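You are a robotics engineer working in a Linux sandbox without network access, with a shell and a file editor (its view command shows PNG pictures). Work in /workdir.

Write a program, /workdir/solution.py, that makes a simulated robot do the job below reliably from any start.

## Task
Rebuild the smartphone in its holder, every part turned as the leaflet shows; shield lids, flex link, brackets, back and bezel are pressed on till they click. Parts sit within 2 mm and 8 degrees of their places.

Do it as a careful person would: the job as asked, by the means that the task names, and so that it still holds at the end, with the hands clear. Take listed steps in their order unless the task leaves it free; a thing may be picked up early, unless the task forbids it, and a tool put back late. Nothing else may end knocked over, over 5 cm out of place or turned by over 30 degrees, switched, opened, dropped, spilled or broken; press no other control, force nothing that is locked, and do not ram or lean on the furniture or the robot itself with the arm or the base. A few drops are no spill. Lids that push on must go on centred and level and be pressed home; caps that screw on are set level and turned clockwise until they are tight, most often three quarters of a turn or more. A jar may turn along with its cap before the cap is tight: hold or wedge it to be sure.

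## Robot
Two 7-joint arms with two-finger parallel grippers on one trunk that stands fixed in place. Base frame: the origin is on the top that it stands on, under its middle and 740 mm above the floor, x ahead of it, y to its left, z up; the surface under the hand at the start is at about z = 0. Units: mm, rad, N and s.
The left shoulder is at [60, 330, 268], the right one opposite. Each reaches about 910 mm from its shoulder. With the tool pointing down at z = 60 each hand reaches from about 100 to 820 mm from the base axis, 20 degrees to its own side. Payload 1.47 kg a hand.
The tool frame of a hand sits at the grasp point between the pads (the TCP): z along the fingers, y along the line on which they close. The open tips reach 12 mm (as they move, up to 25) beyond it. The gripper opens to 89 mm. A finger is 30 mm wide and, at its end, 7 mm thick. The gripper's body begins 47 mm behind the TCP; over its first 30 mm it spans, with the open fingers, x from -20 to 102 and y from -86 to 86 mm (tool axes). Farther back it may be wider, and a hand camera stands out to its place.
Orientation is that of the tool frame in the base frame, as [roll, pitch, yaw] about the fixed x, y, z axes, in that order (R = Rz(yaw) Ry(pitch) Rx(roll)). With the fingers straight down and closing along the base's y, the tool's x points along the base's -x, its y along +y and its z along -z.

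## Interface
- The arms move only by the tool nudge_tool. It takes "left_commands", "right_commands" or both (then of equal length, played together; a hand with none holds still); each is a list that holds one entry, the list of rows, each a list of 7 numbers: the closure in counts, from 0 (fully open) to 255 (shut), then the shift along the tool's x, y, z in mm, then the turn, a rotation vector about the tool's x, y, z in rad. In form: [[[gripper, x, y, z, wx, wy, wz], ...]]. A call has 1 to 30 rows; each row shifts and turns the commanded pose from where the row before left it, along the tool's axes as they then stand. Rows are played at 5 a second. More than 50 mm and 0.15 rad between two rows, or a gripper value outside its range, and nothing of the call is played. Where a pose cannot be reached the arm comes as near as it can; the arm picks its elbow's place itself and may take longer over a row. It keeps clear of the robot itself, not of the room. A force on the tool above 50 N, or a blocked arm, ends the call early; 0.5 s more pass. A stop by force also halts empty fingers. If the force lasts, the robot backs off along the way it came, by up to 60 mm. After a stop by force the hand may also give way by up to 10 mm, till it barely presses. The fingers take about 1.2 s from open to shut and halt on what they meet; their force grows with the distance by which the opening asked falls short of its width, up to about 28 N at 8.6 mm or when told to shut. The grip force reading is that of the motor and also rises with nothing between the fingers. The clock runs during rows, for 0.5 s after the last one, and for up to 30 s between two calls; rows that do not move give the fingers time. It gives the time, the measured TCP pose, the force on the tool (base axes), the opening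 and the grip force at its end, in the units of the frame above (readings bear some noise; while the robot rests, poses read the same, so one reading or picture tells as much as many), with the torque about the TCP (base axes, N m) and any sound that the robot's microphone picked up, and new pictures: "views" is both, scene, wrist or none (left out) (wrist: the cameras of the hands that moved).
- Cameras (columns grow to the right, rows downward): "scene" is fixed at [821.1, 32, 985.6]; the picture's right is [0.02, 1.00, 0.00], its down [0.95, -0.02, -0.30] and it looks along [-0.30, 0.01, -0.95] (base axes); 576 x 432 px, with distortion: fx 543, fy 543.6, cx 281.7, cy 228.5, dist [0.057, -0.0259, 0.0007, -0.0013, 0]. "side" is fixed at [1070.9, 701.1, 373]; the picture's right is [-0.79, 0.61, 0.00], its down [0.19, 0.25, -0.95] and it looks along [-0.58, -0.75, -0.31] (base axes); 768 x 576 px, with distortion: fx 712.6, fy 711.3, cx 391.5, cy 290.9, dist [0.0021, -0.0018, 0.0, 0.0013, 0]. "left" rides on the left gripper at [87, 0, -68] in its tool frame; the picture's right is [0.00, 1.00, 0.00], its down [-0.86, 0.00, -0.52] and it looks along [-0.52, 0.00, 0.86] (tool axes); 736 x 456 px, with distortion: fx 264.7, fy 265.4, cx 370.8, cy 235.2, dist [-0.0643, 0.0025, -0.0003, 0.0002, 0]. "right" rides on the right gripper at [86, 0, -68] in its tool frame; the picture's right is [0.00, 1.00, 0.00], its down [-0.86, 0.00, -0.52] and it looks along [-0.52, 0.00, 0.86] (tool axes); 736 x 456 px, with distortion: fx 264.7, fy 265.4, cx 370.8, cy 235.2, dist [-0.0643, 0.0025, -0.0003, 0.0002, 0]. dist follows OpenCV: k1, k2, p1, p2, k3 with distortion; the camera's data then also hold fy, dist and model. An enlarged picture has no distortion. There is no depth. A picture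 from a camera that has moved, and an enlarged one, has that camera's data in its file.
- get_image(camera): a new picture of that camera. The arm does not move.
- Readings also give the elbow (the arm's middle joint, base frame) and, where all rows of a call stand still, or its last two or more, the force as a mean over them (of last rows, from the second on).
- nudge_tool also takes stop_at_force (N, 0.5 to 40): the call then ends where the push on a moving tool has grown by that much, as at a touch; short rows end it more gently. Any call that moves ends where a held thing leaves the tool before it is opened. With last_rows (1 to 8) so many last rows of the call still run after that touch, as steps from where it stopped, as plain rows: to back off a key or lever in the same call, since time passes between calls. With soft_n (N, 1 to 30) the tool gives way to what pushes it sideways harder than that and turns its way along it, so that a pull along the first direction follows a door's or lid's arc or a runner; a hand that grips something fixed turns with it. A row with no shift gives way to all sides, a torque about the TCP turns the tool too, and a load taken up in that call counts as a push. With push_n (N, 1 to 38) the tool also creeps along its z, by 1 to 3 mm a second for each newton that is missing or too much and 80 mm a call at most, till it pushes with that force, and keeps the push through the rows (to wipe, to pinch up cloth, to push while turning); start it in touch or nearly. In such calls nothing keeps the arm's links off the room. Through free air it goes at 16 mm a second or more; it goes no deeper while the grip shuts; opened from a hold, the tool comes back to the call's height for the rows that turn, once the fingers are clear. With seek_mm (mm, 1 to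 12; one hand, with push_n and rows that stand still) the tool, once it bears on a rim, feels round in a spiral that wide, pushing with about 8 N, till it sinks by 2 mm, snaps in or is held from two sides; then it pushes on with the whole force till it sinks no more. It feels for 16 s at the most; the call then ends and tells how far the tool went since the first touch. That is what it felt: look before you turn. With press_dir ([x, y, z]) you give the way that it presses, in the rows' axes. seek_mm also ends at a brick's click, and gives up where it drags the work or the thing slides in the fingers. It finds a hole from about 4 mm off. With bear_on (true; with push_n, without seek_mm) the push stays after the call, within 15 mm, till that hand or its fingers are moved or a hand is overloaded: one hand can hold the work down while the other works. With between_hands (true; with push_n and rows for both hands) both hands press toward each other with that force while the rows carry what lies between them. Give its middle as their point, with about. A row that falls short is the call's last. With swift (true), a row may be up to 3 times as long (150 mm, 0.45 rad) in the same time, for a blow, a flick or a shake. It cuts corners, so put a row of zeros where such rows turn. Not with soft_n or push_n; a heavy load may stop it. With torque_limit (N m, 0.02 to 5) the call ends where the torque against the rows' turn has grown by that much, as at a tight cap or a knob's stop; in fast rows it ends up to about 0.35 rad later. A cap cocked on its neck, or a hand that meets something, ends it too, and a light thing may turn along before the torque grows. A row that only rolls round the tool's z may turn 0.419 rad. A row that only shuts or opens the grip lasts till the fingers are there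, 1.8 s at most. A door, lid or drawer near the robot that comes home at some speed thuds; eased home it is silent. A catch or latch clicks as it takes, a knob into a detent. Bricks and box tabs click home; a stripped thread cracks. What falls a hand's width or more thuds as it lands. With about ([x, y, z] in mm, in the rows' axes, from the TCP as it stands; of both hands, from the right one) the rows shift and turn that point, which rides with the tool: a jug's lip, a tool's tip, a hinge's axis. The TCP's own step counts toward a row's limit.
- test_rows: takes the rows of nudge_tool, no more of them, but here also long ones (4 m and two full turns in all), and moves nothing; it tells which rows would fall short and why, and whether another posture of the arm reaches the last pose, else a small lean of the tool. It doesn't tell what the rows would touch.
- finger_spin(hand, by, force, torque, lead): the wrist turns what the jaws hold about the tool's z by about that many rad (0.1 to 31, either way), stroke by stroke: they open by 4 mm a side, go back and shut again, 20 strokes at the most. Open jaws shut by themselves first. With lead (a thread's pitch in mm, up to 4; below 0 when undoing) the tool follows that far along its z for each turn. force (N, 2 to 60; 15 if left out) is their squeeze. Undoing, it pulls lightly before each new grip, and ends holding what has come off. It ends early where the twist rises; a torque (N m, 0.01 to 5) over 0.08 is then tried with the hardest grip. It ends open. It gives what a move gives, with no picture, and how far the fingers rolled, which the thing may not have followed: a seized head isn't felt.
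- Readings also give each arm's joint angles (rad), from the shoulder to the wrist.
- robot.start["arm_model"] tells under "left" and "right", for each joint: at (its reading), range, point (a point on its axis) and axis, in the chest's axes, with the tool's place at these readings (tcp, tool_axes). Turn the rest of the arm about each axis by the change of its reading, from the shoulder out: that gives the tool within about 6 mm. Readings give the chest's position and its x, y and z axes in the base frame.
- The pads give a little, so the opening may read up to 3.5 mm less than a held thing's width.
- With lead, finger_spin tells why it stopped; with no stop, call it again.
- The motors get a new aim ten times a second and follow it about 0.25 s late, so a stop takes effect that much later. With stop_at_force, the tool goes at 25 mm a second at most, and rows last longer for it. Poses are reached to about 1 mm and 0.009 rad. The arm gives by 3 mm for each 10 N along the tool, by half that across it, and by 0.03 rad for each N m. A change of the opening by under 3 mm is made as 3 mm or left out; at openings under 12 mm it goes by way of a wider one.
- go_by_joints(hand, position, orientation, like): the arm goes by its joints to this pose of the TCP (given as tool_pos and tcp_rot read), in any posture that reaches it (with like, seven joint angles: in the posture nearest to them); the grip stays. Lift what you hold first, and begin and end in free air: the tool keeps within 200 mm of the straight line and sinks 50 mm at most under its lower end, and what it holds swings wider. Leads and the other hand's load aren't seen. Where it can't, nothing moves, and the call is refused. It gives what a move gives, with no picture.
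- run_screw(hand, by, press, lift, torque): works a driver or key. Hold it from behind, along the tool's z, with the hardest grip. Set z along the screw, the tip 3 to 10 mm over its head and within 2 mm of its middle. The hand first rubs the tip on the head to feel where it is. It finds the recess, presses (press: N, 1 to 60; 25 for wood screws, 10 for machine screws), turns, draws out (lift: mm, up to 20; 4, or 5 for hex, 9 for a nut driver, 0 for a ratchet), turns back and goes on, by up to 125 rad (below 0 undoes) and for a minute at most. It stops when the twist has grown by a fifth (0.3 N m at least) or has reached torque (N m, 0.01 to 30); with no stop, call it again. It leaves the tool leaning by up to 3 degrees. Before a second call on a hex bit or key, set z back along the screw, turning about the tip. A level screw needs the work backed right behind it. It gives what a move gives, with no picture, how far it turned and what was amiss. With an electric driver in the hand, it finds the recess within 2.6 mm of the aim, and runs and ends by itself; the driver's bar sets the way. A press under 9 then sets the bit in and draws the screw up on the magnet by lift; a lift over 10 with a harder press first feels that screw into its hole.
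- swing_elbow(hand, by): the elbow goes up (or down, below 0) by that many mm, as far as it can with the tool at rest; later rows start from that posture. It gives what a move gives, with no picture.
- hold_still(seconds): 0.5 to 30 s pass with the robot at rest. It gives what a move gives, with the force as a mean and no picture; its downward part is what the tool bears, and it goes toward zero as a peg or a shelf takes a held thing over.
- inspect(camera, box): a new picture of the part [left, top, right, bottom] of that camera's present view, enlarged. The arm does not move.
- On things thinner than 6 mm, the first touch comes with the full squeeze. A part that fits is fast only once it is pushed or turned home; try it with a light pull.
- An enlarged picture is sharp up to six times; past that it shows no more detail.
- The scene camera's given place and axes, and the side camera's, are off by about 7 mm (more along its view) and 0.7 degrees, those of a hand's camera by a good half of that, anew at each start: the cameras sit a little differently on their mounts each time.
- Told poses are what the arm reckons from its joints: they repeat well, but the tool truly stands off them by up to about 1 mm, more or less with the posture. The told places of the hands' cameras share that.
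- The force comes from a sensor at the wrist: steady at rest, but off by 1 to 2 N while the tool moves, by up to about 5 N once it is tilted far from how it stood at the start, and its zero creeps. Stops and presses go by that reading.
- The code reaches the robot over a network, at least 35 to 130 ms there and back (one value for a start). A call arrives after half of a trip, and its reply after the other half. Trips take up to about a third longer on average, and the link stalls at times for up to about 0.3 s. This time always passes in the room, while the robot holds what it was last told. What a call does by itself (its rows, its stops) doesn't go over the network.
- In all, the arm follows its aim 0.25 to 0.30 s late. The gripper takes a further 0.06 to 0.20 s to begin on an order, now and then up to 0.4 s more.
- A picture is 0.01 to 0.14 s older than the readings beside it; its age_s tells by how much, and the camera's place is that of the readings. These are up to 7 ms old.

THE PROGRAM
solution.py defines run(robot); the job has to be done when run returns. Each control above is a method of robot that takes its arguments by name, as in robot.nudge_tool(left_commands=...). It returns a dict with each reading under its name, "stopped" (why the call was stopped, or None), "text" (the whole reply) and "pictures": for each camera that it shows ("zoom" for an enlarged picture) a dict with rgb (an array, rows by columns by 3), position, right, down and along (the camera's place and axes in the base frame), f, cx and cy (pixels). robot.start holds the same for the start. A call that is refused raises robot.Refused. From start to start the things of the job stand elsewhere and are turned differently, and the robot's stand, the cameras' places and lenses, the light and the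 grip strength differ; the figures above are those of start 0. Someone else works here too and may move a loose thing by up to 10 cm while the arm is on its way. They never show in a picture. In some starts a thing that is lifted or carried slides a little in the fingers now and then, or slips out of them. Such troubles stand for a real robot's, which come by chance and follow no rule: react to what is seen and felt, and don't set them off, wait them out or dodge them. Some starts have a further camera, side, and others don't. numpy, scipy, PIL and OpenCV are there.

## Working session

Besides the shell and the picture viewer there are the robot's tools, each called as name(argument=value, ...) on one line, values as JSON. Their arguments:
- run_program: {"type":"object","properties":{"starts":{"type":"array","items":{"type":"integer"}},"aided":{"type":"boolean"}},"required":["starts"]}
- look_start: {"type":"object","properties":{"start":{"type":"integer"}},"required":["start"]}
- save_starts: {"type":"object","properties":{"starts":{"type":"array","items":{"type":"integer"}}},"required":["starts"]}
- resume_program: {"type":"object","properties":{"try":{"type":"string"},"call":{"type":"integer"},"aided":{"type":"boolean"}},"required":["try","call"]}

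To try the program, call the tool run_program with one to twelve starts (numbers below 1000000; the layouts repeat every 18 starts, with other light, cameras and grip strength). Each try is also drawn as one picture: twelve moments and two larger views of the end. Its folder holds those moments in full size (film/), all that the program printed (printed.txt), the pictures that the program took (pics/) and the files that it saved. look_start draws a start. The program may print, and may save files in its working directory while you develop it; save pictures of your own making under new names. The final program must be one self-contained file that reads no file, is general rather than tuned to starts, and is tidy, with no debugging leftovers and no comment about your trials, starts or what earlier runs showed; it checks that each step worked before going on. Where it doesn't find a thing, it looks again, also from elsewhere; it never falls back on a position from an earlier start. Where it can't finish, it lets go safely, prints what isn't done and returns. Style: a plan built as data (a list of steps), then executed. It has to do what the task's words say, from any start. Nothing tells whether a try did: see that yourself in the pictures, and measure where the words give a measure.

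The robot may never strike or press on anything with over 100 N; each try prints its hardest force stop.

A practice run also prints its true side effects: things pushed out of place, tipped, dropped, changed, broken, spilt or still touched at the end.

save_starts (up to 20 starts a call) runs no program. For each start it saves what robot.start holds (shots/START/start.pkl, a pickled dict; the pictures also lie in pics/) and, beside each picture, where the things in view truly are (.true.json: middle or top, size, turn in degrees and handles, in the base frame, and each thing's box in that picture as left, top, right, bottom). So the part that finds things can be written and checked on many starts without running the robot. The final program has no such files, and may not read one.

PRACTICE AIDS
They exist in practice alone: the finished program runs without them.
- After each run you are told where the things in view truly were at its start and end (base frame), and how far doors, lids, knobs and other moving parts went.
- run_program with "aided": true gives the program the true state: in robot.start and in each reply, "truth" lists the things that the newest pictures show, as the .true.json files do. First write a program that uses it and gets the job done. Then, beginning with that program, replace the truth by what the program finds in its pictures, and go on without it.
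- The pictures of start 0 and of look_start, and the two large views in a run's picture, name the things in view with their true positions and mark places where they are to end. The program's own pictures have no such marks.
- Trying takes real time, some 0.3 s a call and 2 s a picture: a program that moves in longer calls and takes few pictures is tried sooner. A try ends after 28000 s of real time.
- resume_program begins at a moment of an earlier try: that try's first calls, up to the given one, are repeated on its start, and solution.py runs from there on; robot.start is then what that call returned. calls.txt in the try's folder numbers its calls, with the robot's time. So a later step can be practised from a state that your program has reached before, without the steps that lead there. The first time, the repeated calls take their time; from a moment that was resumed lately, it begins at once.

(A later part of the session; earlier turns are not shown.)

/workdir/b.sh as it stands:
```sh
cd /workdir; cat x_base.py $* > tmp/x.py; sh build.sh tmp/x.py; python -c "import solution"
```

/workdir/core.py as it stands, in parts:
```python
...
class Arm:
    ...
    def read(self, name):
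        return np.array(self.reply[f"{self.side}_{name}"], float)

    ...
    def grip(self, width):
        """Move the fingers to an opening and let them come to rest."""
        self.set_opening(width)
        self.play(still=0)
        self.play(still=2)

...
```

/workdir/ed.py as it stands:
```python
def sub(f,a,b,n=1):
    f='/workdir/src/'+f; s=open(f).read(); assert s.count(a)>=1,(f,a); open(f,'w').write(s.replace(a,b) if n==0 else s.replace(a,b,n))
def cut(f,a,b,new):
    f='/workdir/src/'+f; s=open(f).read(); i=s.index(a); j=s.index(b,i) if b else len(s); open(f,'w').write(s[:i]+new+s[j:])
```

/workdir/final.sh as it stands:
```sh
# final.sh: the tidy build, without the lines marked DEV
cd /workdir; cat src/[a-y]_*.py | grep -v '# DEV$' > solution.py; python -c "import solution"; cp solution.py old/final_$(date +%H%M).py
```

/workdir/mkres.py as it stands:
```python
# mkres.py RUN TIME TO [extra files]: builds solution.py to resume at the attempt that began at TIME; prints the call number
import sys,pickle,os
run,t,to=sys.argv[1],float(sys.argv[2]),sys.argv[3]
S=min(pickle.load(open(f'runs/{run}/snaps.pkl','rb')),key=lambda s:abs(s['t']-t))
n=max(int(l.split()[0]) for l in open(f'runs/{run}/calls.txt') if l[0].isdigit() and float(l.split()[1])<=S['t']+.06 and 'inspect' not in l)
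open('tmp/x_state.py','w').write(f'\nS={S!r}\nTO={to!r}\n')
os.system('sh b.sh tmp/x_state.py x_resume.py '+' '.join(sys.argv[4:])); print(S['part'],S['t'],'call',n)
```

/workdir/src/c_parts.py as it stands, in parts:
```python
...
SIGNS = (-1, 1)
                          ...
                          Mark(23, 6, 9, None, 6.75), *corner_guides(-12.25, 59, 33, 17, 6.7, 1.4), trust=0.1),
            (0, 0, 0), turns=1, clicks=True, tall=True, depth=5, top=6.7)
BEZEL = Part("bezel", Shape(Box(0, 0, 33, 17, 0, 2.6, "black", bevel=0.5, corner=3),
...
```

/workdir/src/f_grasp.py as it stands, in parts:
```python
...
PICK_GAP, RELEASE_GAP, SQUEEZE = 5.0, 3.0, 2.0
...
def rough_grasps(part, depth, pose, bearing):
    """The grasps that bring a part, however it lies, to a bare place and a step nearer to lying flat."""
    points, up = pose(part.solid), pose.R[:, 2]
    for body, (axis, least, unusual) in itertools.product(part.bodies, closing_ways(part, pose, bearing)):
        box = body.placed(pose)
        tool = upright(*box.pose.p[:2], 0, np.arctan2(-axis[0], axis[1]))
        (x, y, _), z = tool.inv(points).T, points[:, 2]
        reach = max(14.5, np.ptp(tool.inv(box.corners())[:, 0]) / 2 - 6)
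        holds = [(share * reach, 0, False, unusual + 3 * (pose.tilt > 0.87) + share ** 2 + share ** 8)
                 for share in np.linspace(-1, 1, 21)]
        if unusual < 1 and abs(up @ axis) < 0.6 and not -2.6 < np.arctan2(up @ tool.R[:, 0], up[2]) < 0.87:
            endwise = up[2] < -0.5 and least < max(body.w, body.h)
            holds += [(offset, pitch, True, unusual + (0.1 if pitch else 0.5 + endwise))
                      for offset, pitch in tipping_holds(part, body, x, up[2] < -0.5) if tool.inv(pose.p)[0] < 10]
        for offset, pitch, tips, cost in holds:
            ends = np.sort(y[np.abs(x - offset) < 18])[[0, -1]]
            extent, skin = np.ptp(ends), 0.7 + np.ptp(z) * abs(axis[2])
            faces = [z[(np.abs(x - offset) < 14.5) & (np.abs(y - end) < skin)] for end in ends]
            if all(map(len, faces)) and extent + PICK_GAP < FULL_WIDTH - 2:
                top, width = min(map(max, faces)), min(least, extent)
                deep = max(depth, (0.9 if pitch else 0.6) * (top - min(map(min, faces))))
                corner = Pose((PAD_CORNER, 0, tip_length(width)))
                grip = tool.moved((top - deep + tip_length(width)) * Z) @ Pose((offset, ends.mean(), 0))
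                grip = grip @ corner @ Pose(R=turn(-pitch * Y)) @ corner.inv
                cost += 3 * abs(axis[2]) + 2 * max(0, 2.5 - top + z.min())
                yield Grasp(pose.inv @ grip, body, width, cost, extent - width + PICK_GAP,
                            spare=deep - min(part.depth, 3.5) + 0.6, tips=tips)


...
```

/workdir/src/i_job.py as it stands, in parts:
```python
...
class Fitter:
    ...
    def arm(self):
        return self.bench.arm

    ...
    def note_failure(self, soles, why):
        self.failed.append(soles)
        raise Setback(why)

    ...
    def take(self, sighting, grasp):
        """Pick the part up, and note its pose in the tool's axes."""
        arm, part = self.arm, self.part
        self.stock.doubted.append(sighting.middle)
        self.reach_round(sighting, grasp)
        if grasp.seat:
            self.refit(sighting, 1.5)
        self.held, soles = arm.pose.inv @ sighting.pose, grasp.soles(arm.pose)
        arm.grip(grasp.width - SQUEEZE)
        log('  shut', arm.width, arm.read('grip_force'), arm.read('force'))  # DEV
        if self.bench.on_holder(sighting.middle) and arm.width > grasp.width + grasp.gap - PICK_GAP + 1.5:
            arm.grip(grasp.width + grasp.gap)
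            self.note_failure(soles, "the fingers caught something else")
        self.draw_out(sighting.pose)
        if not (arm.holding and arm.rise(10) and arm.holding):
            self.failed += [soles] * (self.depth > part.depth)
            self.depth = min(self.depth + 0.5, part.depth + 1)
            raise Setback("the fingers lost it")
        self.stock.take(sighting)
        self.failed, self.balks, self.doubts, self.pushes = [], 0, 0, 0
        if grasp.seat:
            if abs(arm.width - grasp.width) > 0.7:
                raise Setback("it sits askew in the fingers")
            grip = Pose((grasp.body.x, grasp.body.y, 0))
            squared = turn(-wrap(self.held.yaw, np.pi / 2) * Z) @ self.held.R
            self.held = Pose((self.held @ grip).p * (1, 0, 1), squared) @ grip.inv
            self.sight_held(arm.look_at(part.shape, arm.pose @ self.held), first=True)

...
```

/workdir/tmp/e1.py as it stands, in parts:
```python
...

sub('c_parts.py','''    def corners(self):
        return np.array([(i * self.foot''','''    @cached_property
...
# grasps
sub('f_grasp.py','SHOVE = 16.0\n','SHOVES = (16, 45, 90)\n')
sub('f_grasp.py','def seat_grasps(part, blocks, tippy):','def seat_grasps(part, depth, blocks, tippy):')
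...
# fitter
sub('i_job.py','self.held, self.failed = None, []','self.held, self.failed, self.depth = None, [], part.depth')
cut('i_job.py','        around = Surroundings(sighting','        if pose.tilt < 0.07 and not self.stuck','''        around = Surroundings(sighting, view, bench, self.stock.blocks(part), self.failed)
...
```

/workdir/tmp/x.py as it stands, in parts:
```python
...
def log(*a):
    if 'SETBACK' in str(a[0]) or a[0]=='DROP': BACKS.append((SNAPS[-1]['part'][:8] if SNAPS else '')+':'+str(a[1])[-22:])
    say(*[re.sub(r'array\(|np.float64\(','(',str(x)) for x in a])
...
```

```bash
cd /workdir && cat > tmp/e.py <<'E'
from ed import *
sub('f_grasp.py',"deep = max(depth, (0.9 if pitch else 0.6) * (top - min(map(min, faces))))",
    "deep = max(depth, (0.9 if pitch else 0.8 if unusual > 1 else 0.6) * (top - min(map(min, faces))))")
sub('i_job.py',"""            self.note_failure(soles, "the fingers caught something else")
""","""            self.note_failure(soles, "the fingers caught something else")
        if arm.holding and arm.width > grasp.width + 3:
            arm.grip(arm.width - SQUEEZE)
            log('  eased', arm.width, arm.read('grip_force'))  # DEV
""")
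sub('c_parts.py',"(0, 0, 0), turns=1, clicks=True, tall=True, depth=5, top=6.7)",
    "(0, 0, 0), turns=1, clicks=True, tall=True, depth=5, top=6.7, posts=[(0, i * 42, 56, 8) for i in SIGNS])")
E
PYTHONPATH=$PYTHONPATH:. python tmp/e.py && sh b.sh x_none.py && python chk.py; python tmp/t_ch.py 051_start86 133; python mkres.py 051_start86 749.9 ringer; cat x_resume.py
```

```text
unknown attrs ['Refused', 'exc_info', 'go_by_joints', 'nudge_tool', 'process_time', 'sliding_window_view', 'stride_tricks', 'sub', 'time']
unused []
--- 133 clutter [683.66  84.92   2.79] 0
 choose left costs [1.96, 12.74] 1.66 w 13.0 tool [ 3.34  4.71 25.61] [160.   82.3   0.1] seat False lift 0.0 0.0 tips False
[0]      TEXT 0.0 
    G [689.46  84.92  25.55] [180.  -0.  -0.] cpu 0.7
ringer 749.9 call 520

MODEL={'left': {'at': [0.64438, -0.42377, -0.2995, 2.29511, -0.12776, 1.25559, -2.73144], 'range': [[-3.05433, 3.05433], [-2.02458, 2.05949], [-3.05433, 3.05433], [-0.05236, 3.15905], [-3.05433, 3.05433], [-1.65806, 3.10669], [-3.05433, 3.05433]], 'point': [[60.0, 330.0, 0.0], [60.0, 330.0, 0.0], [-36.3, 402.4, 267.1], [9.5, 387.3, 287.7], [334.0, 257.1, 254.8], [334.0, 257.1, 254.8], [403.7, 226.8, 157.8]], 'axis': [[0.0, 0.0, -1.0], [0.6007, 0.7994, 0.0], [0.3288, -0.247, -0.9115], [0.3591, 0.9254, -0.1213], [-0.8721, 0.379, 0.3097], [0.3985, 0.9172, -0.0001], [-0.0003, 0.0003, 1.0]], 'slides': [False, False, False, False, False, False, False], 'tcp': [403.8, 226.7, 8.0], 'tool_axes': [[-1.0, -0.0003, -0.0003], [-0.0003, 1.0, -0.0003], [0.0003, -0.0003, -1.0]]}, 'right': {'at': [1.43658, -0.44, -0.89797, 2.20034, -0.35954, 1.24704, -2.43526], 'range': [[-3.05433, 3.05433], [-2.02458, 2.05949], [-3.05433, 3.05433], [-0.05236, 3.15905], [-3.05433, 3.05433], [-1.65806, 3.10669], [-3.05433, 3.05433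]], 'point': [[60.0, -330.0, 0.0], [60.0, -330.0, 0.0], [43.3, -453.7, 265.1], [87.9, -429.8, 279.1], [370.1, -224.7, 238.9], [370.1, -224.7, 238.9], [428.0, -175.4, 141.9]], 'axis': [[0.0, 0.0, 1.0], [-0.991, 0.1339, 0.0], [-0.057, -0.4221, 0.9048], [-0.5228, 0.7847, 0.3331], [0.7211, 0.6155, -0.3181], [-0.6494, 0.7605, -0.0006], [0.0003, -0.0005, -1.0]], 'slides': [False, False, False, False, False, False, False], 'tcp': [428.0, -175.5, -7.9], 'tool_axes': [[-1.0, -0.0005, -0.0003], [-0.0005, 1.0, -0.0005], [0.0003, -0.0005, -1.0]]}}

class Proxy:
    def __init__(s,r):
        s.r=r; s.start=dict(r.start); s.start.setdefault('arm_model',MODEL)
        s.start['pictures']={h:r.get_image(camera=h)['pictures'][h] for h in('left','right')}
    def __getattr__(s,n): return getattr(s.r,n)
_plan=make_plan
def make_plan(bench,stock):
    by={p.name:p for p in PARTS}
    for a,(cam,zoom,tip,fr) in zip(bench.arms,S['arms']):
        a.camera,a.zoom,a.tip_error=Pose(*cam),zoom,tip; bench.frames[a]=Pose(*fr); a.leaflet=Block(Pose(*S['leaf'][0]),np.array(S['leaf'][1]))
        if a.side==S['arm']: bench.arm=a
    bench.seated=[by[n] for n in S['seated']]
    stock.leads=[Sighting(by[n],Pose(*p),sc) for n,p,sc in S['leads']]; stock.stands={by[n]:Pose(*p) for n,p in S['stands'].items()}; stock.bare=[(np.array(p),r) for p,r in S['bare']]
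    plan=_plan(bench,stock); names=[s[0] for s in plan]
    return [s for s in plan[names.index('fit the '+S['part']):names.index('fit the '+TO)+1] if s[0][8:] not in S['seated']]
_run=run
def run(robot): _run(Proxy(robot))
```

```bash
cd /workdir && cat > tmp/e.py <<'E'
from ed import *
sub('f_grasp.py',"deep = max(depth, (0.9 if pitch else 0.8 if unusual > 1 else 0.6) * (top - min(map(min, faces))))",
    "deep = max(depth, (0.9 if pitch else 0.6) * (top - min(map(min, faces))))")
E
PYTHONPATH=$PYTHONPATH:. python tmp/e.py && python mkres.py 051_start86 749.9 ringer
```

```text
ringer 749.9 call 520
```

resume_program(try="051_start86", call=520)

```text
start 86: the program ran to its end; ended at 884 s after 78 calls; force stops 0; side effects: none; picture: runs/053_start86/film.png
truly, at the start (base frame, mm): clamped phone frame middle [485.0, 50.0, 18.0], turned 90.0 degrees; main camera middle [615.0, 153.0, 7.0], turned -120.0 degrees; wide camera middle [366.0, -117.0, 7.0], turned -113.0 degrees; front camera middle [439.0, -290.0, 7.0], turned 159.0 degrees; earpiece middle [355.0, 235.0, 7.0], turned 171.0 degrees; ringer module middle [683.0, 85.0, 3.0], turned -54.0 degrees; headphone jack middle [336.0, 350.0, 5.0], turned -53.0 degrees; vibration unit middle [562.0, 394.0, 7.0], turned -152.0 degrees; antenna module middle [353.0, -178.0, 7.0], turned -13.0 degrees; fingerprint sensor middle [419.0, -242.0, 7.0], turned -170.0 degrees; green main board middle [530.0, -120.0, 15.0], turned 90.0 degrees; blue charging board middle [546.0, 190.0, 16.0], turned 90.0 degrees; smartphone battery middle [565.0, -220.0, 16.0], turned 90.0 degrees; large shield lid middle [610.0, -80.0, 15.0], turned 90.0 degrees; small shield lid middle [610.0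, -140.0, 15.0], turned 90.0 degrees; main flex link middle [480.0, 260.0, 14.0], turned 90.0 degrees
truly, at the end (base frame, mm): clamped phone frame middle [485.0, 50.0, 18.0], turned 90.0 degrees; main camera middle [426.0, 30.0, 31.0], turned -90.0 degrees; wide camera middle [426.0, 45.0, 31.0], turned -179.0 degrees; front camera middle [426.0, 58.0, 31.0], turned -89.0 degrees; earpiece middle [426.0, 70.0, 31.0], turned 90.0 degrees; ringer module middle [542.0, 30.0, 31.0], turned -90.0 degrees; headphone jack middle [542.0, 69.0, 31.0], turned -90.0 degrees; vibration unit middle [562.0, 394.0, 7.0], turned -152.0 degrees; antenna module middle [353.0, -178.0, 7.0], turned -13.0 degrees; fingerprint sensor middle [419.0, -242.0, 7.0], turned -170.0 degrees; green main board middle [530.0, -120.0, 15.0], turned 90.0 degrees; blue charging board middle [542.0, 50.0, 31.0], turned 90.0 degrees; smartphone battery middle [565.0, -220.0, 16.0], turned 90.0 degrees; large shield lid middle [610.0, -80.0, 15.0], turned 90.0 degrees; small shield lid middle [610.0, -140.0, 15.0], turned 90.0 degrees; main flex link middle [480.0, 260.0, 14.0], turned 90.0 degrees
The phone is rebuilt.
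real | 165 | cpu | 46 | 1 | setbacks | ringer:s now the measured one
```

```bash
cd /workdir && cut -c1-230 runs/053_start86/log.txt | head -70
```

```text
== ringer 749.9
[0][1]  close ringer [681.94  84.73   5.45] [('ringer', ([683.81,  85.03,   2.86]), 0, (0.73), 0.0)]
[2]  close ringer [681.94  84.73   5.45] [('ringer', ([683.49,  84.93,   2.69]), 0, (0.74), 0.0)]
 choose left costs [1.96, 12.75] 1.66 w 13.0 tool [ 3.31  4.68 25.63] [-160.   -82.3   -0.3] seat False lift 0.0 0.0 tips False
[3][4]  refit [-0.06  0.2   0.  ] 0.94
  touch True 0.28 [-0.1 -0.1  2.4]
  depth error 0.4
  shut 20.0 21.5 [-0.2  0.1  3. ]
  eased 19.6 17.0
 aside 7.38 [634.96  87.49  29.44] [176.4 -35.7   0. ] [-0.  0. -0.]
      TEXT 790.0 stopped (left hand): the held thing left the tool; the commanded pose is now the measured one
SETBACK the left arm was stopped: stopped (left hand): the held thing left the tool; the commanded pose is now the measured one
== ringer 793.5
[5]comb [628.46  90.4    4.25] [(([630.,  93.,  10.]), 7, (0.84), 0.0), (([630.,  93.,   9.]), 2, (0.83), 0.0), (([630.,  92.,   9.]), 0, (0.83), 0.0), (([630.,  92.,   9.]), 0, (0.83), 0.0), (([630.,  92.,   9.]), 0, (0.83), 0.0)
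[6][7][8]  close ringer [629.61  92.52   9.75] [('ringer', ([629.53,  92.69,   6.33]), 1, (0.75), 0.0)]
 choose left costs [0.0, -3.0] 2.11 w 16 tool [-1.5   0.   27.15] [  0. 180.   0.] seat True lift 2.1 -inf tips False
[9][10]  refit [0.3  0.24 0.  ] 0.97
  touch True 1.06 [-0.9 -0.1  2.6]
  depth error -0.4
[11]  refit [-0.64 -0.77 -0.  ] 0.99
  shut 15.9 16.8 [ 0.1 -0.1  0. ]
  held [-0.09 -0.16  0.  ] [ 0.96 -0.95 -0.12] 1.0 15.9
[12]  held [ 0.02 -0.    0.  ] [ 0.32 -0.    0.02] 1.0 15.9
[13]   frame [-0.18 -0.07  0.05] -0.1 0.92
[14]     steer 0.32 [ 0. -0. -5.] [-1.  1.  0.] 
   frame [ 0.09 -0.47  0.04] 0.02 0.94
     resight [-0.46 -0.1   0.01]
     steer 0.62 [-0. -0. -0.] [-2. -1.  0.] 
   frame [0.1  0.06 0.02] -0.03 0.92
     resight [ 0.03 -0.08 -0.  ]
     steer 0.29 [ 0.  0. -0.] [1. 1. 0.] 
   frame [ 0.02 -0.09 -0.03] 0.06 0.94
     resight [-0.03 -0.04 -0.03]
     steer 0.18 [-0. -0.  0.] [1. 0. 0.] 
  steered [-0.16 -0.03  3.67] [ 0.7  1.1 -0.1]
     force 2.5
     down [ 0.02 -0.13  2.97] 0.15 eased [-0.03 -0.03  2.97]
   frame [-0.05  0.08 -0.06] -0.02 0.94
     seen [-0.09 -0.09  3.01] 0.11
   frame [-0.07  0.12  0.04] 0.04 0.95
[15]   frame [0.   0.14 0.07] 0.06 0.94
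[16]  seat ringer [ 0.25  0.01 -0.04] [-0.  -1.2 -0.4] 0.31 0.84
```

```bash
cd /workdir && sh b.sh x_none.py && python chk.py && timeout 500 python tmp/t_mock.py 2>&1 | tail -8; rm -rf old/src_2245; cp -r src old/src_2245; sh b.sh x_none.py; df -h . | tail -1
```

```text
unknown attrs ['Refused', 'exc_info', 'go_by_joints', 'nudge_tool', 'process_time', 'sliding_window_view', 'stride_tricks', 'sub', 'time']
unused []
  shoved [90.    0.36  0.  ] 0.0 [0. 0. 0.] None
  cpu 1.2
===== small shield lid 0
 choose left costs [0.55, 0.02] 2.04 w 11 tool [ 9.   -0.   24.75] [180.  -0.   0.] seat True lift 0.0 -3.6 tips False
[10]  cpu 0.6
 aside 7.68 [397.58 223.28  29.99] [177.9 -27.5   0. ] [-0. -0. -0.]
  down False [ 0.  0. -8.] [0. 0. 0.] [ 0.31 -0.1   0.    2.65  0.    0.59 -0.  ]
  cpu 1.1
/dev/vda        252G   13G   69G  16% /
```

run_program(starts=[91,92,93,94,95,96,97,98,99,100,101,102])

```text
start 91: the program ran to its end; ended at 1817 s after 1367 calls; force stops 0; side effects: none; picture: runs/054_start91/film.png
truly, at the start (base frame, mm): clamped phone frame middle [485.0, 0.0, 18.0], turned 90.0 degrees; main camera middle [628.0, -169.0, 7.0], turned -64.0 degrees; wide camera middle [644.0, 85.0, 7.0], turned 28.0 degrees; front camera middle [615.0, -264.0, 7.0], turned -157.0 degrees; earpiece middle [443.0, -205.0, 9.0], turned -171.0 degrees; ringer module middle [633.0, 8.0, 7.0], turned 166.0 degrees; headphone jack middle [659.0, -50.0, 7.0], turned 116.0 degrees; vibration unit middle [582.0, 211.0, 7.0], turned -32.0 degrees; antenna module middle [679.0, -222.0, 4.0], turned -34.0 degrees; fingerprint sensor middle [622.0, -346.0, 7.0], turned 163.0 degrees; green main board middle [530.0, -170.0, 15.0], turned 90.0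 degrees; blue charging board middle [546.0, 140.0, 16.0], turned 90.0 degrees; smartphone battery middle [565.0, -270.0, 16.0], turned 90.0 degrees; large shield lid middle [610.0, -130.0, 15.0], turned 90.0 degrees; small shield lid middle [610.0, -190.0, 15.0], turned 90.0 degrees; main flex link middle [480.0, 210.0, 14.0], turned 90.0 degrees
truly, at the end (base frame, mm): clamped phone frame middle [485.0, 0.0, 18.0], turned 90.0 degrees; main camera middle [426.0, -20.0, 31.0], turned -180.0 degrees; wide camera middle [426.0, -5.0, 31.0], turned 90.0 degrees; front camera middle [426.0, 8.0, 31.0], turned 90.0 degrees; earpiece middle [426.0, 20.0, 31.0], turned -90.0 degrees; ringer module middle [542.0, -21.0, 31.0], turned 90.0 degrees; headphone jack middle [542.0, 19.0, 31.0], turned 90.0 degrees; vibration unit middle [520.0, 22.0, 31.0], turned 90.0 degrees; antenna module middle [499.0, 22.0, 31.0], turned 90.0 degrees; fingerprint sensor middle [479.0, 23.0, 31.0], turned -90.0 degrees; green main board middle [451.0, -1.0, 30.0], turned 90.0 degrees; blue charging board middle [542.0, 0.0, 31.0], turned 91.0 degrees; smartphone battery middle [500.0, -6.0, 31.0], turned 90.0 degrees; large shield lid middle [446.0, -14.0, 33.0], turned 90.0 degrees; small shield lid middle [446.0, 13.0, 33.0], turned 90.0 degrees; main flex link middle [499.0, 0.0, 33.0], turned 90.0 degrees
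The phone is rebuilt.
real | 2834 | cpu | 330 | 3 | setbacks | ringer:it is no longer there | antenna:s now the measured one | bezel:s now the measured one

start 92: the program ran to its end; ended at 1359 s after 1077 calls; force stops 0; side effects: none; picture: runs/054_start92/film.png
truly, at the start (base frame, mm): clamped phone frame middle [534.0, 82.0, 18.0], turned -74.0 degrees; main camera middle [352.0, 64.0, 7.0], turned 83.0 degrees; wide camera middle [356.0, 117.0, 7.0], turned 11.0 degrees; front camera middle [502.0, -184.0, 7.0], turned -59.0 degrees; earpiece middle [370.0, 18.0, 7.0], turned 24.0 degrees; ringer module middle [438.0, 197.0, 7.0], turned -34.0 degrees; headphone jack middle [582.0, 212.0, 7.0], turned 146.0 degrees; vibration unit middle [637.0, 406.0, 7.0], turned 72.0 degrees; antenna module middle [619.0, -45.0, 7.0], turned -45.0 degrees; fingerprint sensor middle [384.0, -252.0, 7.0], turned -178.0 degrees; green main board middle [530.0, -70.0, 15.0], turned 90.0 degrees; blue charging board middle [546.0, 240.0, 16.0], turned 90.0 degrees; smartphone battery middle [565.0, -170.0, 16.0], turned 90.0 degrees; large shield lid middle [610.0, -30.0, 15.0], turned 90.0 degrees; small shield lid middle [610.0, -90.0, 15.0], turned 90.0 degrees; main flex link middle [480.0, 310.0, 14.0], turned 90.0 degrees
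truly, at the end (base frame, mm): clamped phone frame middle [534.0, 82.0, 18.0], turned -74.0 degrees; main camera middle [585.0, 118.0, 31.0], turned -163.0 degrees; wide camera middle [590.0, 103.0, 31.0], turned 106.0 degrees; front camera middle [593.0, 91.0, 31.0], turned 106.0 degrees; earpiece middle [596.0, 79.0, 31.0], turned 106.0 degrees; ringer module middle [474.0, 85.0, 31.0], turned -75.0 degrees; headphone jack middle [485.0, 48.0, 31.0], turned 106.0 degrees; vibration unit middle [507.0, 50.0, 31.0], turned -74.0 degrees; antenna module middle [527.0, 56.0, 31.0], turned -74.0 degrees; fingerprint sensor middle [546.0, 62.0, 31.0], turned -74.0 degrees; green main board middle [567.0, 91.0, 30.0], turned -74.0 degrees; blue charging board middle [479.0, 66.0, 31.0], turned -74.0 degrees; smartphone battery middle [518.0, 83.0, 31.0], turned -74.0 degrees; large shield lid middle [568.0, 105.0, 33.0], turned 106.0 degrees; small shield lid middle [575.0, 79.0, 33.0], turned 106.0 degrees; main flex link middle [520.0, 78.0, 33.0], turned 106.0 degrees
The phone is rebuilt.
real | 2164 | cpu | 195 | 0 | setbacks

start 93: the program ran to its end; ended at 1518 s after 1164 calls; force stops 0; side effects: none; picture: runs/054_start93/film.png
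truly, at the start (base frame, mm): clamped phone frame middle [475.0, 33.0, 18.0], turned -84.0 degrees; main camera middle [325.0, -99.0, 7.0], turned -163.0 degrees; wide camera middle [590.0, -181.0, 7.0], turned 41.0 degrees; front camera middle [373.0, -304.0, 7.0], turned -81.0 degrees; earpiece middle [553.0, -153.0, 7.0], turned 109.0 degrees; ringer module middle [307.0, -45.0, 7.0], turned 154.0 degrees; headphone jack middle [605.0, -90.0, 7.0], turned -129.0 degrees; vibration unit middle [569.0, 223.0, 7.0], turned 163.0 degrees; antenna module middle [630.0, -243.0, 5.0], turned 103.0 degrees; fingerprint sensor middle [380.0, -224.0, 7.0], turned -102.0 degrees; green main board middle [483.0, -157.0, 15.0], turned 90.0 degrees; blue charging board middle [497.0, 153.0, 16.0], turned 90.0 degrees; smartphone battery middle [519.0, -257.0, 16.0], turned 90.0 degrees; large shield lid middle [563.0, -117.0, 15.0], turned 90.0 degrees; small shield lid middle [563.0, -177.0, 15.0], turned 90.0 degrees; main flex link middle [432.0, 223.0, 14.0], turned 90.0 degrees
truly, at the end (base frame, mm): clamped phone frame middle [475.0, 33.0, 18.0], turned -84.0 degrees; main camera middle [532.0, 59.0, 31.0], turned -84.0 degrees; wide camera middle [533.0, 43.0, 31.0], turned -174.0 degrees; front camera middle [534.0, 30.0, 31.0], turned -84.0 degrees; earpiece middle [536.0, 18.0, 31.0], turned 96.0 degrees; ringer module middle [416.0, 47.0, 31.0], turned -84.0 degrees; headphone jack middle [420.0, 8.0, 31.0], turned -84.0 degrees; vibration unit middle [442.0, 6.0, 31.0], turned 96.0 degrees; antenna module middle [463.0, 8.0, 31.0], turned 96.0 degrees; fingerprint sensor middle [483.0, 10.0, 31.0], turned 6.0 degrees; green main board middle [508.0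, 36.0, 30.0], turned -84.0 degrees; blue charging board middle [418.0, 27.0, 31.0], turned -86.0 degrees; smartphone battery middle [459.0, 37.0, 31.0], turned -84.0 degrees; large shield lid middle [512.0, 49.0, 33.0], turned 96.0 degrees; small shield lid middle [515.0, 22.0, 33.0], turned 96.0 degrees; main flex link middle [460.0, 31.0, 33.0], turned 95.0 degrees
The phone is rebuilt.
real | 2468 | cpu | 274 | 0 | setbacks

start 94: the program ran to its end; ended at 1458 s after 1153 calls; force stops 0; side effects: none; picture: runs/054_start94/film.png
truly, at the start (base frame, mm): clamped phone frame middle [485.0, 100.0, 18.0], turned 90.0 degrees; main camera middle [487.0, -104.0, 7.0], turned -167.0 degrees; wide camera middle [374.0, 10.0, 7.0], turned 92.0 degrees; front camera middle [381.0, -205.0, 7.0], turned -3.0 degrees; earpiece middle [436.0, -99.0, 7.0], turned -120.0 degrees; ringer module middle [604.0, 50.0, 7.0], turned -77.0 degrees; headphone jack middle [572.0, 521.0, 7.0], turned -146.0 degrees; vibration unit middle [577.0, 344.0, 7.0], turned -30.0 degrees; antenna module middle [620.0, -100.0, 7.0], turned 158.0 degrees; fingerprint sensor middle [436.0, -203.0, 7.0], turned 90.0 degrees; green main board middle [530.0, -70.0, 15.0], turned 90.0 degrees; blue charging board middle [546.0, 240.0, 16.0], turned 90.0 degrees; smartphone battery middle [565.0, -170.0, 16.0], turned 90.0 degrees; large shield lid middle [610.0, -30.0, 15.0], turned 90.0 degrees; small shield lid middle [610.0, -90.0, 15.0], turned 90.0 degrees; main flex link middle [480.0, 310.0, 14.0], turned 90.0 degrees
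truly, at the end (base frame, mm): clamped phone frame middle [485.0, 100.0, 18.0], turned 90.0 degrees; main camera middle [426.0, 80.0, 31.0], turned 0.0 degrees; wide camera middle [426.0, 95.0, 31.0], turned -179.0 degrees; front camera middle [427.0, 108.0, 31.0], turned 90.0 degrees; earpiece middle [426.0, 120.0, 31.0], turned -89.0 degrees; ringer module middle [543.0, 80.0, 31.0], turned -89.0 degrees; headphone jack middle [543.0, 119.0, 31.0], turned 90.0 degrees; vibration unit middle [520.0, 122.0, 31.0], turned -90.0 degrees; antenna module middle [500.0, 123.0, 31.0], turned -90.0 degrees; fingerprint sensor middle [480.0, 123.0, 31.0], turned -179.0 degrees; green main board middle [451.0, 99.0, 30.0], turned 90.0 degrees; blue charging board middle [543.0, 100.0, 31.0], turned 90.0 degrees; smartphone battery middle [500.0, 94.0, 31.0], turned 90.0 degrees; large shield lid middle [446.0, 86.0, 33.0], turned 90.0 degrees; small shield lid middle [446.0, 113.0, 33.0], turned 90.0 degrees; main flex link middle [500.0, 100.0, 33.0], turned 91.0 degrees
The phone is rebuilt.
real | 2337 | cpu | 219 | 1 | setbacks | flex lin:the fingers lost it

start 95: the program ran to its end; ended at 1757 s after 1258 calls; force stops 0; side effects: none; picture: runs/054_start95/film.png
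truly, at the start (base frame, mm): clamped phone frame middle [533.0, 82.0, 18.0], turned -96.0 degrees; main camera middle [349.0, 126.0, 7.0], turned 3.0 degrees; wide camera middle [688.0, 15.0, 3.0], turned 85.0 degrees; front camera middle [592.0, -220.0, 7.0], turned -4.0 degrees; earpiece middle [371.0, 240.0, 7.0], turned -140.0 degrees; ringer module middle [366.0, 282.0, 7.0], turned 156.0 degrees; headphone jack middle [580.0, 469.0, 7.0], turned -141.0 degrees; vibration unit middle [634.0, 395.0, 7.0], turned -80.0 degrees; antenna module middle [532.0, -108.0, 7.0], turned -66.0 degrees; fingerprint sensor middle [633.0, -152.0, 7.0], turned 115.0 degrees; green main board middle [530.0, -70.0, 15.0], turned 90.0 degrees; blue charging board middle [546.0, 240.0, 16.0], turned 90.0 degrees; smartphone battery middle [565.0, -170.0, 16.0], turned 90.0 degrees; large shield lid middle [610.0, -30.0, 15.0], turned 90.0 degrees; small shield lid middle [610.0, -90.0, 15.0], turned 90.0 degrees; main flex link middle [480.0, 310.0, 14.0], turned 90.0 degrees
truly, at the end (base frame, mm): clamped phone frame middle [533.0, 82.0, 18.0], turned -96.0 degrees; main camera middle [594.0, 95.0, 31.0], turned 84.0 degrees; wide camera middle [593.0, 80.0, 31.0], turned 83.0 degrees; front camera middle [591.0, 67.0, 31.0], turned 85.0 degrees; earpiece middle [590.0, 55.0, 31.0], turned 84.0 degrees; ringer module middle [478.0, 108.0, 31.0], turned -96.0 degrees; headphone jack middle [475.0, 69.0, 31.0], turned -96.0 degrees; vibration unit middle [496.0, 63.0, 31.0], turned -96.0 degrees; antenna module middle [517.0, 61.0, 31.0], turned -96.0 degrees; fingerprint sensor middle [537.0, 58.0, 31.0], turned 174.0 degrees; green main board middle [567.0, 78.0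, 30.0], turned -96.0 degrees; blue charging board middle [476.0, 88.0, 31.0], turned -96.0 degrees; smartphone battery middle [519.0, 89.0, 31.0], turned -96.0 degrees; large shield lid middle [573.0, 90.0, 33.0], turned 84.0 degrees; small shield lid middle [570.0, 63.0, 33.0], turned 84.0 degrees; main flex link middle [519.0, 83.0, 33.0], turned 83.0 degrees
The phone is rebuilt.
real | 2735 | cpu | 357 | 1 | setbacks | wide cam:it is no longer there

start 96: the program ran to its end; ended at 1579 s after 1196 calls; force stops 0; side effects: none; picture: runs/054_start96/film.png
truly, at the start (base frame, mm): clamped phone frame middle [490.0, -12.0, 18.0], turned 68.0 degrees; main camera middle [520.0, 98.0, 7.0], turned 126.0 degrees; wide camera middle [657.0, -156.0, 7.0], turned 38.0 degrees; front camera middle [406.0, -322.0, 7.0], turned 5.0 degrees; earpiece middle [482.0, -160.0, 7.0], turned 142.0 degrees; ringer module middle [562.0, -181.0, 7.0], turned 11.0 degrees; headphone jack middle [654.0, 366.0, 7.0], turned -23.0 degrees; vibration unit middle [348.0, 306.0, 7.0], turned -138.0 degrees; antenna module middle [625.0, -40.0, 7.0], turned 0.0 degrees; fingerprint sensor middle [544.0, -230.0, 7.0], turned -88.0 degrees; green main board middle [530.0, -170.0, 15.0], turned 90.0 degrees; blue charging board middle [546.0, 140.0, 16.0], turned 90.0 degrees; smartphone battery middle [565.0, -270.0, 16.0], turned 90.0 degrees; large shield lid middle [610.0, -130.0, 15.0], turned 90.0 degrees; small shield lid middle [610.0, -190.0, 15.0], turned 90.0 degrees; main flex link middle [480.0, 210.0, 14.0], turned 90.0 degrees
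truly, at the end (base frame, mm): clamped phone frame middle [490.0, -12.0, 18.0], turned 68.0 degrees; main camera middle [428.0, -9.0, 31.0], turned 68.0 degrees; wide camera middle [434.0, 6.0, 31.0], turned 69.0 degrees; front camera middle [439.0, 17.0, 31.0], turned 68.0 degrees; earpiece middle [443.0, 29.0, 31.0], turned 68.0 degrees; ringer module middle [535.0, -52.0, 31.0], turned -112.0 degrees; headphone jack middle [550.0, -16.0, 31.0], turned -112.0 degrees; vibration unit middle [531.0, -4.0, 31.0], turned -111.0 degrees; antenna module middle [513.0, 3.0, 31.0], turned 68.0 degrees; fingerprint sensor middle [494.0, 11.0, 31.0], turned -22.0 degrees; green main board middle [459.0, 0.0, 30.0], turned 68.0 degrees; blue charging board middle [544.0, -34.0, 31.0], turned 69.0 degrees; smartphone battery middle [502.0, -23.0, 31.0], turned 68.0 degrees; large shield lid middle [449.0, -10.0, 33.0], turned -112.0 degrees; small shield lid middle [459.0, 15.0, 33.0], turned -112.0 degrees; main flex link middle [504.0, -18.0, 33.0], turned 68.0 degrees
The phone is rebuilt.
real | 2407 | cpu | 245 | 2 | setbacks | main cam:s now the measured one | battery:it did not go home

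start 97: the program ran to its end; ended at 3337 s after 1858 calls; force stops 0; side effects: none; picture: runs/054_start97/film.png
truly, at the start (base frame, mm): clamped phone frame middle [485.0, 100.0, 18.0], turned 90.0 degrees; main camera middle [622.0, -47.0, 7.0], turned -103.0 degrees; wide camera middle [360.0, 144.0, 7.0], turned -90.0 degrees; front camera middle [636.0, -119.0, 7.0], turned 37.0 degrees; earpiece middle [619.0, 70.0, 7.0], turned 36.0 degrees; ringer module middle [385.0, 13.0, 7.0], turned -20.0 degrees; headphone jack middle [688.0, 182.0, 3.0], turned 167.0 degrees; vibration unit middle [358.0, 357.0, 7.0], turned 177.0 degrees; antenna module middle [467.0, -4.0, 7.0], turned 104.0 degrees; fingerprint sensor middle [408.0, -133.0, 7.0], turned -37.0 degrees; green main board middle [530.0, -70.0, 15.0], turned 90.0 degrees; blue charging board middle [546.0, 240.0, 16.0], turned 90.0 degrees; smartphone battery middle [565.0, -170.0, 16.0], turned 90.0 degrees; large shield lid middle [610.0, -30.0, 15.0], turned 90.0 degrees; small shield lid middle [610.0, -90.0, 15.0], turned 90.0 degrees; main flex link middle [480.0, 310.0, 14.0], turned 90.0 degrees
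truly, at the end (base frame, mm): clamped phone frame middle [485.0, 100.0, 18.0], turned 90.0 degrees; main camera middle [426.0, 80.0, 31.0], turned 1.0 degrees; wide camera middle [425.0, 95.0, 31.0], turned -90.0 degrees; front camera middle [426.0, 108.0, 31.0], turned 90.0 degrees; earpiece middle [425.0, 121.0, 31.0], turned 90.0 degrees; ringer module middle [541.0, 81.0, 31.0], turned 90.0 degrees; headphone jack middle [542.0, 119.0, 31.0], turned 90.0 degrees; vibration unit middle [520.0, 123.0, 31.0], turned -90.0 degrees; antenna module middle [499.0, 123.0, 31.0], turned 90.0 degrees; fingerprint sensor middle [479.0, 123.0, 31.0], turned -180.0 degrees; green main board middle [450.0, 100.0, 30.0], turned 90.0 degrees; blue charging board middle [542.0, 100.0, 31.0], turned 89.0 degrees; smartphone battery middle [500.0, 94.0, 31.0], turned 91.0 degrees; large shield lid middle [445.0, 87.0, 33.0], turned 90.0 degrees; small shield lid middle [445.0, 114.0, 33.0], turned 91.0 degrees; main flex link middle [499.0, 100.0, 33.0], turned 90.0 degrees
Could not fit the back: the fingers lost it.
Not done: fit the back; fit the bezel
real | 4790 | cpu | 888 | 33 | setbacks | main cam:s now the measured one | main boa:s now the measured one | main boa: fingers met something | back:s now the measured one | back:ngers cannot get at it | back:ngers cannot get at it

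start 98: the program ran to its end; ended at 1449 s after 1096 calls; force stops 0; side effects: none; picture: runs/054_start98/film.png
truly, at the start (base frame, mm): clamped phone frame middle [561.0, -38.0, 18.0], turned -94.0 degrees; main camera middle [363.0, 25.0, 7.0], turned 139.0 degrees; wide camera middle [403.0, -128.0, 7.0], turned -18.0 degrees; front camera middle [477.0, -310.0, 7.0], turned 20.0 degrees; earpiece middle [346.0, -167.0, 7.0], turned 1.0 degrees; ringer module middle [631.0, 381.0, 7.0], turned 128.0 degrees; headphone jack middle [672.0, 146.0, 6.0], turned -132.0 degrees; vibration unit middle [362.0, 289.0, 7.0], turned -124.0 degrees; antenna module middle [363.0, -11.0, 7.0], turned 6.0 degrees; fingerprint sensor middle [579.0, -228.0, 7.0], turned -107.0 degrees; green main board middle [530.0, -170.0, 15.0], turned 90.0 degrees; blue charging board middle [546.0, 140.0, 16.0], turned 90.0 degrees; smartphone battery middle [565.0, -270.0, 16.0], turned 90.0 degrees; large shield lid middle [610.0, -130.0, 15.0], turned 90.0 degrees; small shield lid middle [610.0, -190.0, 15.0], turned 90.0 degrees; main flex link middle [480.0, 210.0, 14.0], turned 90.0 degrees
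truly, at the end (base frame, mm): clamped phone frame middle [561.0, -38.0, 18.0], turned -94.0 degrees; main camera middle [622.0, -22.0, 31.0], turned 176.0 degrees; wide camera middle [620.0, -38.0, 31.0], turned -4.0 degrees; front camera middle [619.0, -50.0, 31.0], turned 86.0 degrees; earpiece middle [619.0, -63.0, 31.0], turned 86.0 degrees; ringer module middle [506.0, -14.0, 31.0], turned 86.0 degrees; headphone jack middle [503.0, -53.0, 31.0], turned 86.0 degrees; vibration unit middle [525.0, -59.0, 31.0], turned 86.0 degrees; antenna module middle [545.0, -60.0, 31.0], turned 86.0 degrees; fingerprint sensor middle [566.0, -61.0, 31.0], turned 176.0 degrees; green main board middle [595.0, -41.0, 30.0], turned -94.0 degrees; blue charging board middle [504.0, -35.0, 31.0], turned -94.0 degrees; smartphone battery middle [547.0, -31.0, 31.0], turned -94.0 degrees; large shield lid middle [601.0, -28.0, 33.0], turned 86.0 degrees; small shield lid middle [599.0, -55.0, 33.0], turned 86.0 degrees; main flex link middle [547.0, -37.0, 33.0], turned 86.0 degrees
The phone is rebuilt.
real | 2285 | cpu | 230 | 0 | setbacks

start 99: the program ran to its end; ended at 1657 s after 1202 calls; force stops 0; side effects: none; picture: runs/054_start99/film.png
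truly, at the start (base frame, mm): clamped phone frame middle [488.0, -64.0, 18.0], turned 89.0 degrees; main camera middle [406.0, 84.0, 7.0], turned -129.0 degrees; wide camera middle [658.0, -252.0, 7.0], turned -163.0 degrees; front camera middle [473.0, -326.0, 7.0], turned 134.0 degrees; earpiece middle [676.0, -23.0, 6.0], turned -126.0 degrees; ringer module middle [365.0, 83.0, 7.0], turned 144.0 degrees; headphone jack middle [618.0, -27.0, 7.0], turned -122.0 degrees; vibration unit middle [348.0, 266.0, 7.0], turned -39.0 degrees; antenna module middle [571.0, -196.0, 7.0], turned -123.0 degrees; fingerprint sensor middle [481.0, -219.0, 7.0], turned 110.0 degrees; green main board middle [530.0, -170.0, 15.0], turned 90.0 degrees; blue charging board middle [546.0, 140.0, 16.0], turned 90.0 degrees; smartphone battery middle [565.0, -270.0, 16.0], turned 90.0 degrees; large shield lid middle [610.0, -130.0, 15.0], turned 90.0 degrees; small shield lid middle [610.0, -190.0, 15.0], turned 90.0 degrees; main flex link middle [480.0, 210.0, 14.0], turned 90.0 degrees
truly, at the end (base frame, mm): clamped phone frame middle [486.0, -64.0, 18.0], turned 89.0 degrees; main camera middle [427.0, -83.0, 31.0], turned -91.0 degrees; wide camera middle [427.0, -67.0, 31.0], turned -92.0 degrees; front camera middle [428.0, -55.0, 31.0], turned -91.0 degrees; earpiece middle [428.0, -42.0, 31.0], turned -91.0 degrees; ringer module middle [543.0, -85.0, 31.0], turned 89.0 degrees; headphone jack middle [544.0, -46.0, 31.0], turned -91.0 degrees; vibration unit middle [522.0, -42.0, 31.0], turned -91.0 degrees; antenna module middle [502.0, -41.0, 31.0], turned 89.0 degrees; fingerprint sensor middle [481.0, -41.0, 31.0], turned 89.0 degrees; green main board middle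 [453.0, -64.0, 30.0], turned 89.0 degrees; blue charging board middle [544.0, -65.0, 31.0], turned 89.0 degrees; smartphone battery middle [501.0, -70.0, 31.0], turned 89.0 degrees; large shield lid middle [447.0, -76.0, 33.0], turned 89.0 degrees; small shield lid middle [448.0, -49.0, 33.0], turned 89.0 degrees; main flex link middle [501.0, -64.0, 33.0], turned 89.0 degrees
The phone is rebuilt.
real | 2725 | cpu | 430 | 0 | setbacks

start 100: the program ran to its end; ended at 1375 s after 1087 calls; force stops 0; side effects: none; picture: runs/054_start100/film.png
truly, at the start (base frame, mm): clamped phone frame middle [494.0, 21.0, 18.0], turned -102.0 degrees; main camera middle [653.0, -275.0, 7.0], turned -164.0 degrees; wide camera middle [443.0, -116.0, 7.0], turned -147.0 degrees; front camera middle [621.0, -251.0, 7.0], turned 160.0 degrees; earpiece middle [640.0, -112.0, 7.0], turned 136.0 degrees; ringer module middle [630.0, 18.0, 7.0], turned 137.0 degrees; headphone jack middle [371.0, 82.0, 7.0], turned -159.0 degrees; vibration unit middle [640.0, 260.0, 7.0], turned -41.0 degrees; antenna module middle [440.0, -154.0, 7.0], turned 167.0 degrees; fingerprint sensor middle [515.0, -307.0, 7.0], turned 149.0 degrees; green main board middle [530.0, -170.0, 15.0], turned 90.0 degrees; blue charging board middle [546.0, 140.0, 16.0], turned 90.0 degrees; smartphone battery middle [565.0, -270.0, 16.0], turned 90.0 degrees; large shield lid middle [610.0, -130.0, 15.0], turned 90.0 degrees; small shield lid middle [610.0, -190.0, 15.0], turned 90.0 degrees; main flex link middle [480.0, 210.0, 14.0], turned 90.0 degrees
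truly, at the end (base frame, mm): clamped phone frame middle [494.0, 21.0, 18.0], turned -102.0 degrees; main camera middle [556.0, 28.0, 31.0], turned 79.0 degrees; wide camera middle [553.0, 13.0, 31.0], turned -102.0 degrees; front camera middle [551.0, 1.0, 31.0], turned -102.0 degrees; earpiece middle [548.0, -11.0, 31.0], turned 79.0 degrees; ringer module middle [443.0, 52.0, 31.0], turned 78.0 degrees; headphone jack middle [435.0, 13.0, 31.0], turned -102.0 degrees; vibration unit middle [455.0, 6.0, 31.0], turned -102.0 degrees; antenna module middle [476.0, 1.0, 31.0], turned -102.0 degrees; fingerprint sensor middle [496.0, -3.0, 31.0], turned 169.0 degrees; green main board middle [528.0, 14.0, 30.0], turned -102.0 degrees; blue charging board middle [438.0, 32.0, 31.0], turned -102.0 degrees; smartphone battery middle [481.0, 30.0, 31.0], turned -102.0 degrees; large shield lid middle [535.0, 25.0, 33.0], turned 78.0 degrees; small shield lid middle [530.0, -1.0, 33.0], turned 78.0 degrees; main flex link middle [480.0, 24.0, 33.0], turned 78.0 degrees
The phone is rebuilt.
real | 2197 | cpu | 216 | 0 | setbacks

start 101: the program ran to its end; ended at 1709 s after 1192 calls; force stops 0; side effects: none; picture: runs/054_start101/film.png
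truly, at the start (base frame, mm): clamped phone frame middle [500.0, 116.0, 18.0], turned 85.0 degrees; main camera middle [673.0, -23.0, 6.0], turned -48.0 degrees; wide camera middle [647.0, -99.0, 7.0], turned 135.0 degrees; front camera middle [508.0, -132.0, 7.0], turned 117.0 degrees; earpiece middle [350.0, 137.0, 7.0], turned 143.0 degrees; ringer module middle [659.0, 85.0, 7.0], turned 86.0 degrees; headphone jack middle [365.0, 267.0, 7.0], turned 167.0 degrees; vibration unit middle [353.0, 354.0, 7.0], turned -60.0 degrees; antenna module middle [503.0, -77.0, 7.0], turned -18.0 degrees; fingerprint sensor middle [443.0, -241.0, 7.0], turned -111.0 degrees; green main board middle [530.0, -70.0, 15.0], turned 90.0 degrees; blue charging board middle [546.0, 240.0, 16.0], turned 90.0 degrees; smartphone battery middle [565.0, -170.0, 16.0], turned 90.0 degrees; large shield lid middle [610.0, -30.0, 15.0], turned 90.0 degrees; small shield lid middle [610.0, -90.0, 15.0], turned 90.0 degrees; main flex link middle [480.0, 310.0, 14.0], turned 90.0 degrees
truly, at the end (base frame, mm): clamped phone frame middle [500.0, 116.0, 18.0], turned 85.0 degrees; main camera middle [440.0, 101.0, 31.0], turned 176.0 degrees; wide camera middle [441.0, 116.0, 31.0], turned 175.0 degrees; front camera middle [442.0, 129.0, 31.0], turned 85.0 degrees; earpiece middle [443.0, 141.0, 31.0], turned -95.0 degrees; ringer module middle [555.0, 91.0, 31.0], turned -95.0 degrees; headphone jack middle [559.0, 130.0, 31.0], turned -96.0 degrees; vibration unit middle [537.0, 136.0, 31.0], turned 85.0 degrees; antenna module middle [516.0, 137.0, 31.0], turned 85.0 degrees; fingerprint sensor middle [496.0, 139.0, 31.0], turned -95.0 degrees; green main board middle [466.0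, 118.0, 30.0], turned 85.0 degrees; blue charging board middle [557.0, 111.0, 31.0], turned 86.0 degrees; smartphone battery middle [514.0, 109.0, 31.0], turned 85.0 degrees; large shield lid middle [460.0, 106.0, 33.0], turned 85.0 degrees; small shield lid middle [462.0, 133.0, 33.0], turned 85.0 degrees; main flex link middle [515.0, 115.0, 33.0], turned 85.0 degrees
The phone is rebuilt.
real | 2629 | cpu | 337 | 2 | setbacks | main boa:s now the measured one | battery:s now the measured one

start 102: the program ran to its end; ended at 1558 s after 1171 calls; force stops 0; side effects: none; picture: runs/054_start102/film.png
truly, at the start (base frame, mm): clamped phone frame middle [500.0, 79.0, 18.0], turned 84.0 degrees; main camera middle [501.0, -155.0, 7.0], turned -77.0 degrees; wide camera middle [580.0, -142.0, 7.0], turned -31.0 degrees; front camera middle [456.0, -289.0, 7.0], turned -168.0 degrees; earpiece middle [301.0, 146.0, 7.0], turned 79.0 degrees; ringer module middle [401.0, -78.0, 11.0], turned 27.0 degrees; headphone jack middle [549.0, 440.0, 7.0], turned 6.0 degrees; vibration unit middle [534.0, 258.0, 7.0], turned -170.0 degrees; antenna module middle [317.0, -51.0, 7.0], turned -62.0 degrees; fingerprint sensor middle [381.0, -238.0, 7.0], turned -91.0 degrees; green main board middle [480.0, -120.0, 15.0], turned 90.0 degrees; blue charging board middle [496.0, 190.0, 16.0], turned 90.0 degrees; smartphone battery middle [515.0, -220.0, 16.0], turned 90.0 degrees; large shield lid middle [560.0, -80.0, 15.0], turned 90.0 degrees; small shield lid middle [560.0, -140.0, 15.0], turned 90.0 degrees; main flex link middle [430.0, 260.0, 14.0], turned 90.0 degrees
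truly, at the end (base frame, mm): clamped phone frame middle [500.0, 79.0, 18.0], turned 84.0 degrees; main camera middle [439.0, 65.0, 31.0], turned -97.0 degrees; wide camera middle [441.0, 81.0, 31.0], turned -96.0 degrees; front camera middle [443.0, 93.0, 31.0], turned -96.0 degrees; earpiece middle [444.0, 106.0, 31.0], turned 82.0 degrees; ringer module middle [555.0, 53.0, 31.0], turned 84.0 degrees; headphone jack middle [559.0, 91.0, 31.0], turned -96.0 degrees; vibration unit middle [537.0, 98.0, 31.0], turned 84.0 degrees; antenna module middle [517.0, 100.0, 31.0], turned 84.0 degrees; fingerprint sensor middle [497.0, 102.0, 31.0], turned -6.0 degrees; green main board middle [466.0, 82.0, 30.0], turned 84.0 degrees; blue charging board middle [557.0, 72.0, 31.0], turned 84.0 degrees; smartphone battery middle [514.0, 71.0, 31.0], turned 84.0 degrees; large shield lid middle [460.0, 70.0, 33.0], turned 84.0 degrees; small shield lid middle [463.0, 97.0, 33.0], turned 85.0 degrees; main flex link middle [515.0, 77.0, 33.0], turned 83.0 degrees
The phone is rebuilt.
real | 2486 | cpu | 318 | 1 | setbacks | vibratio:it is no longer there
```

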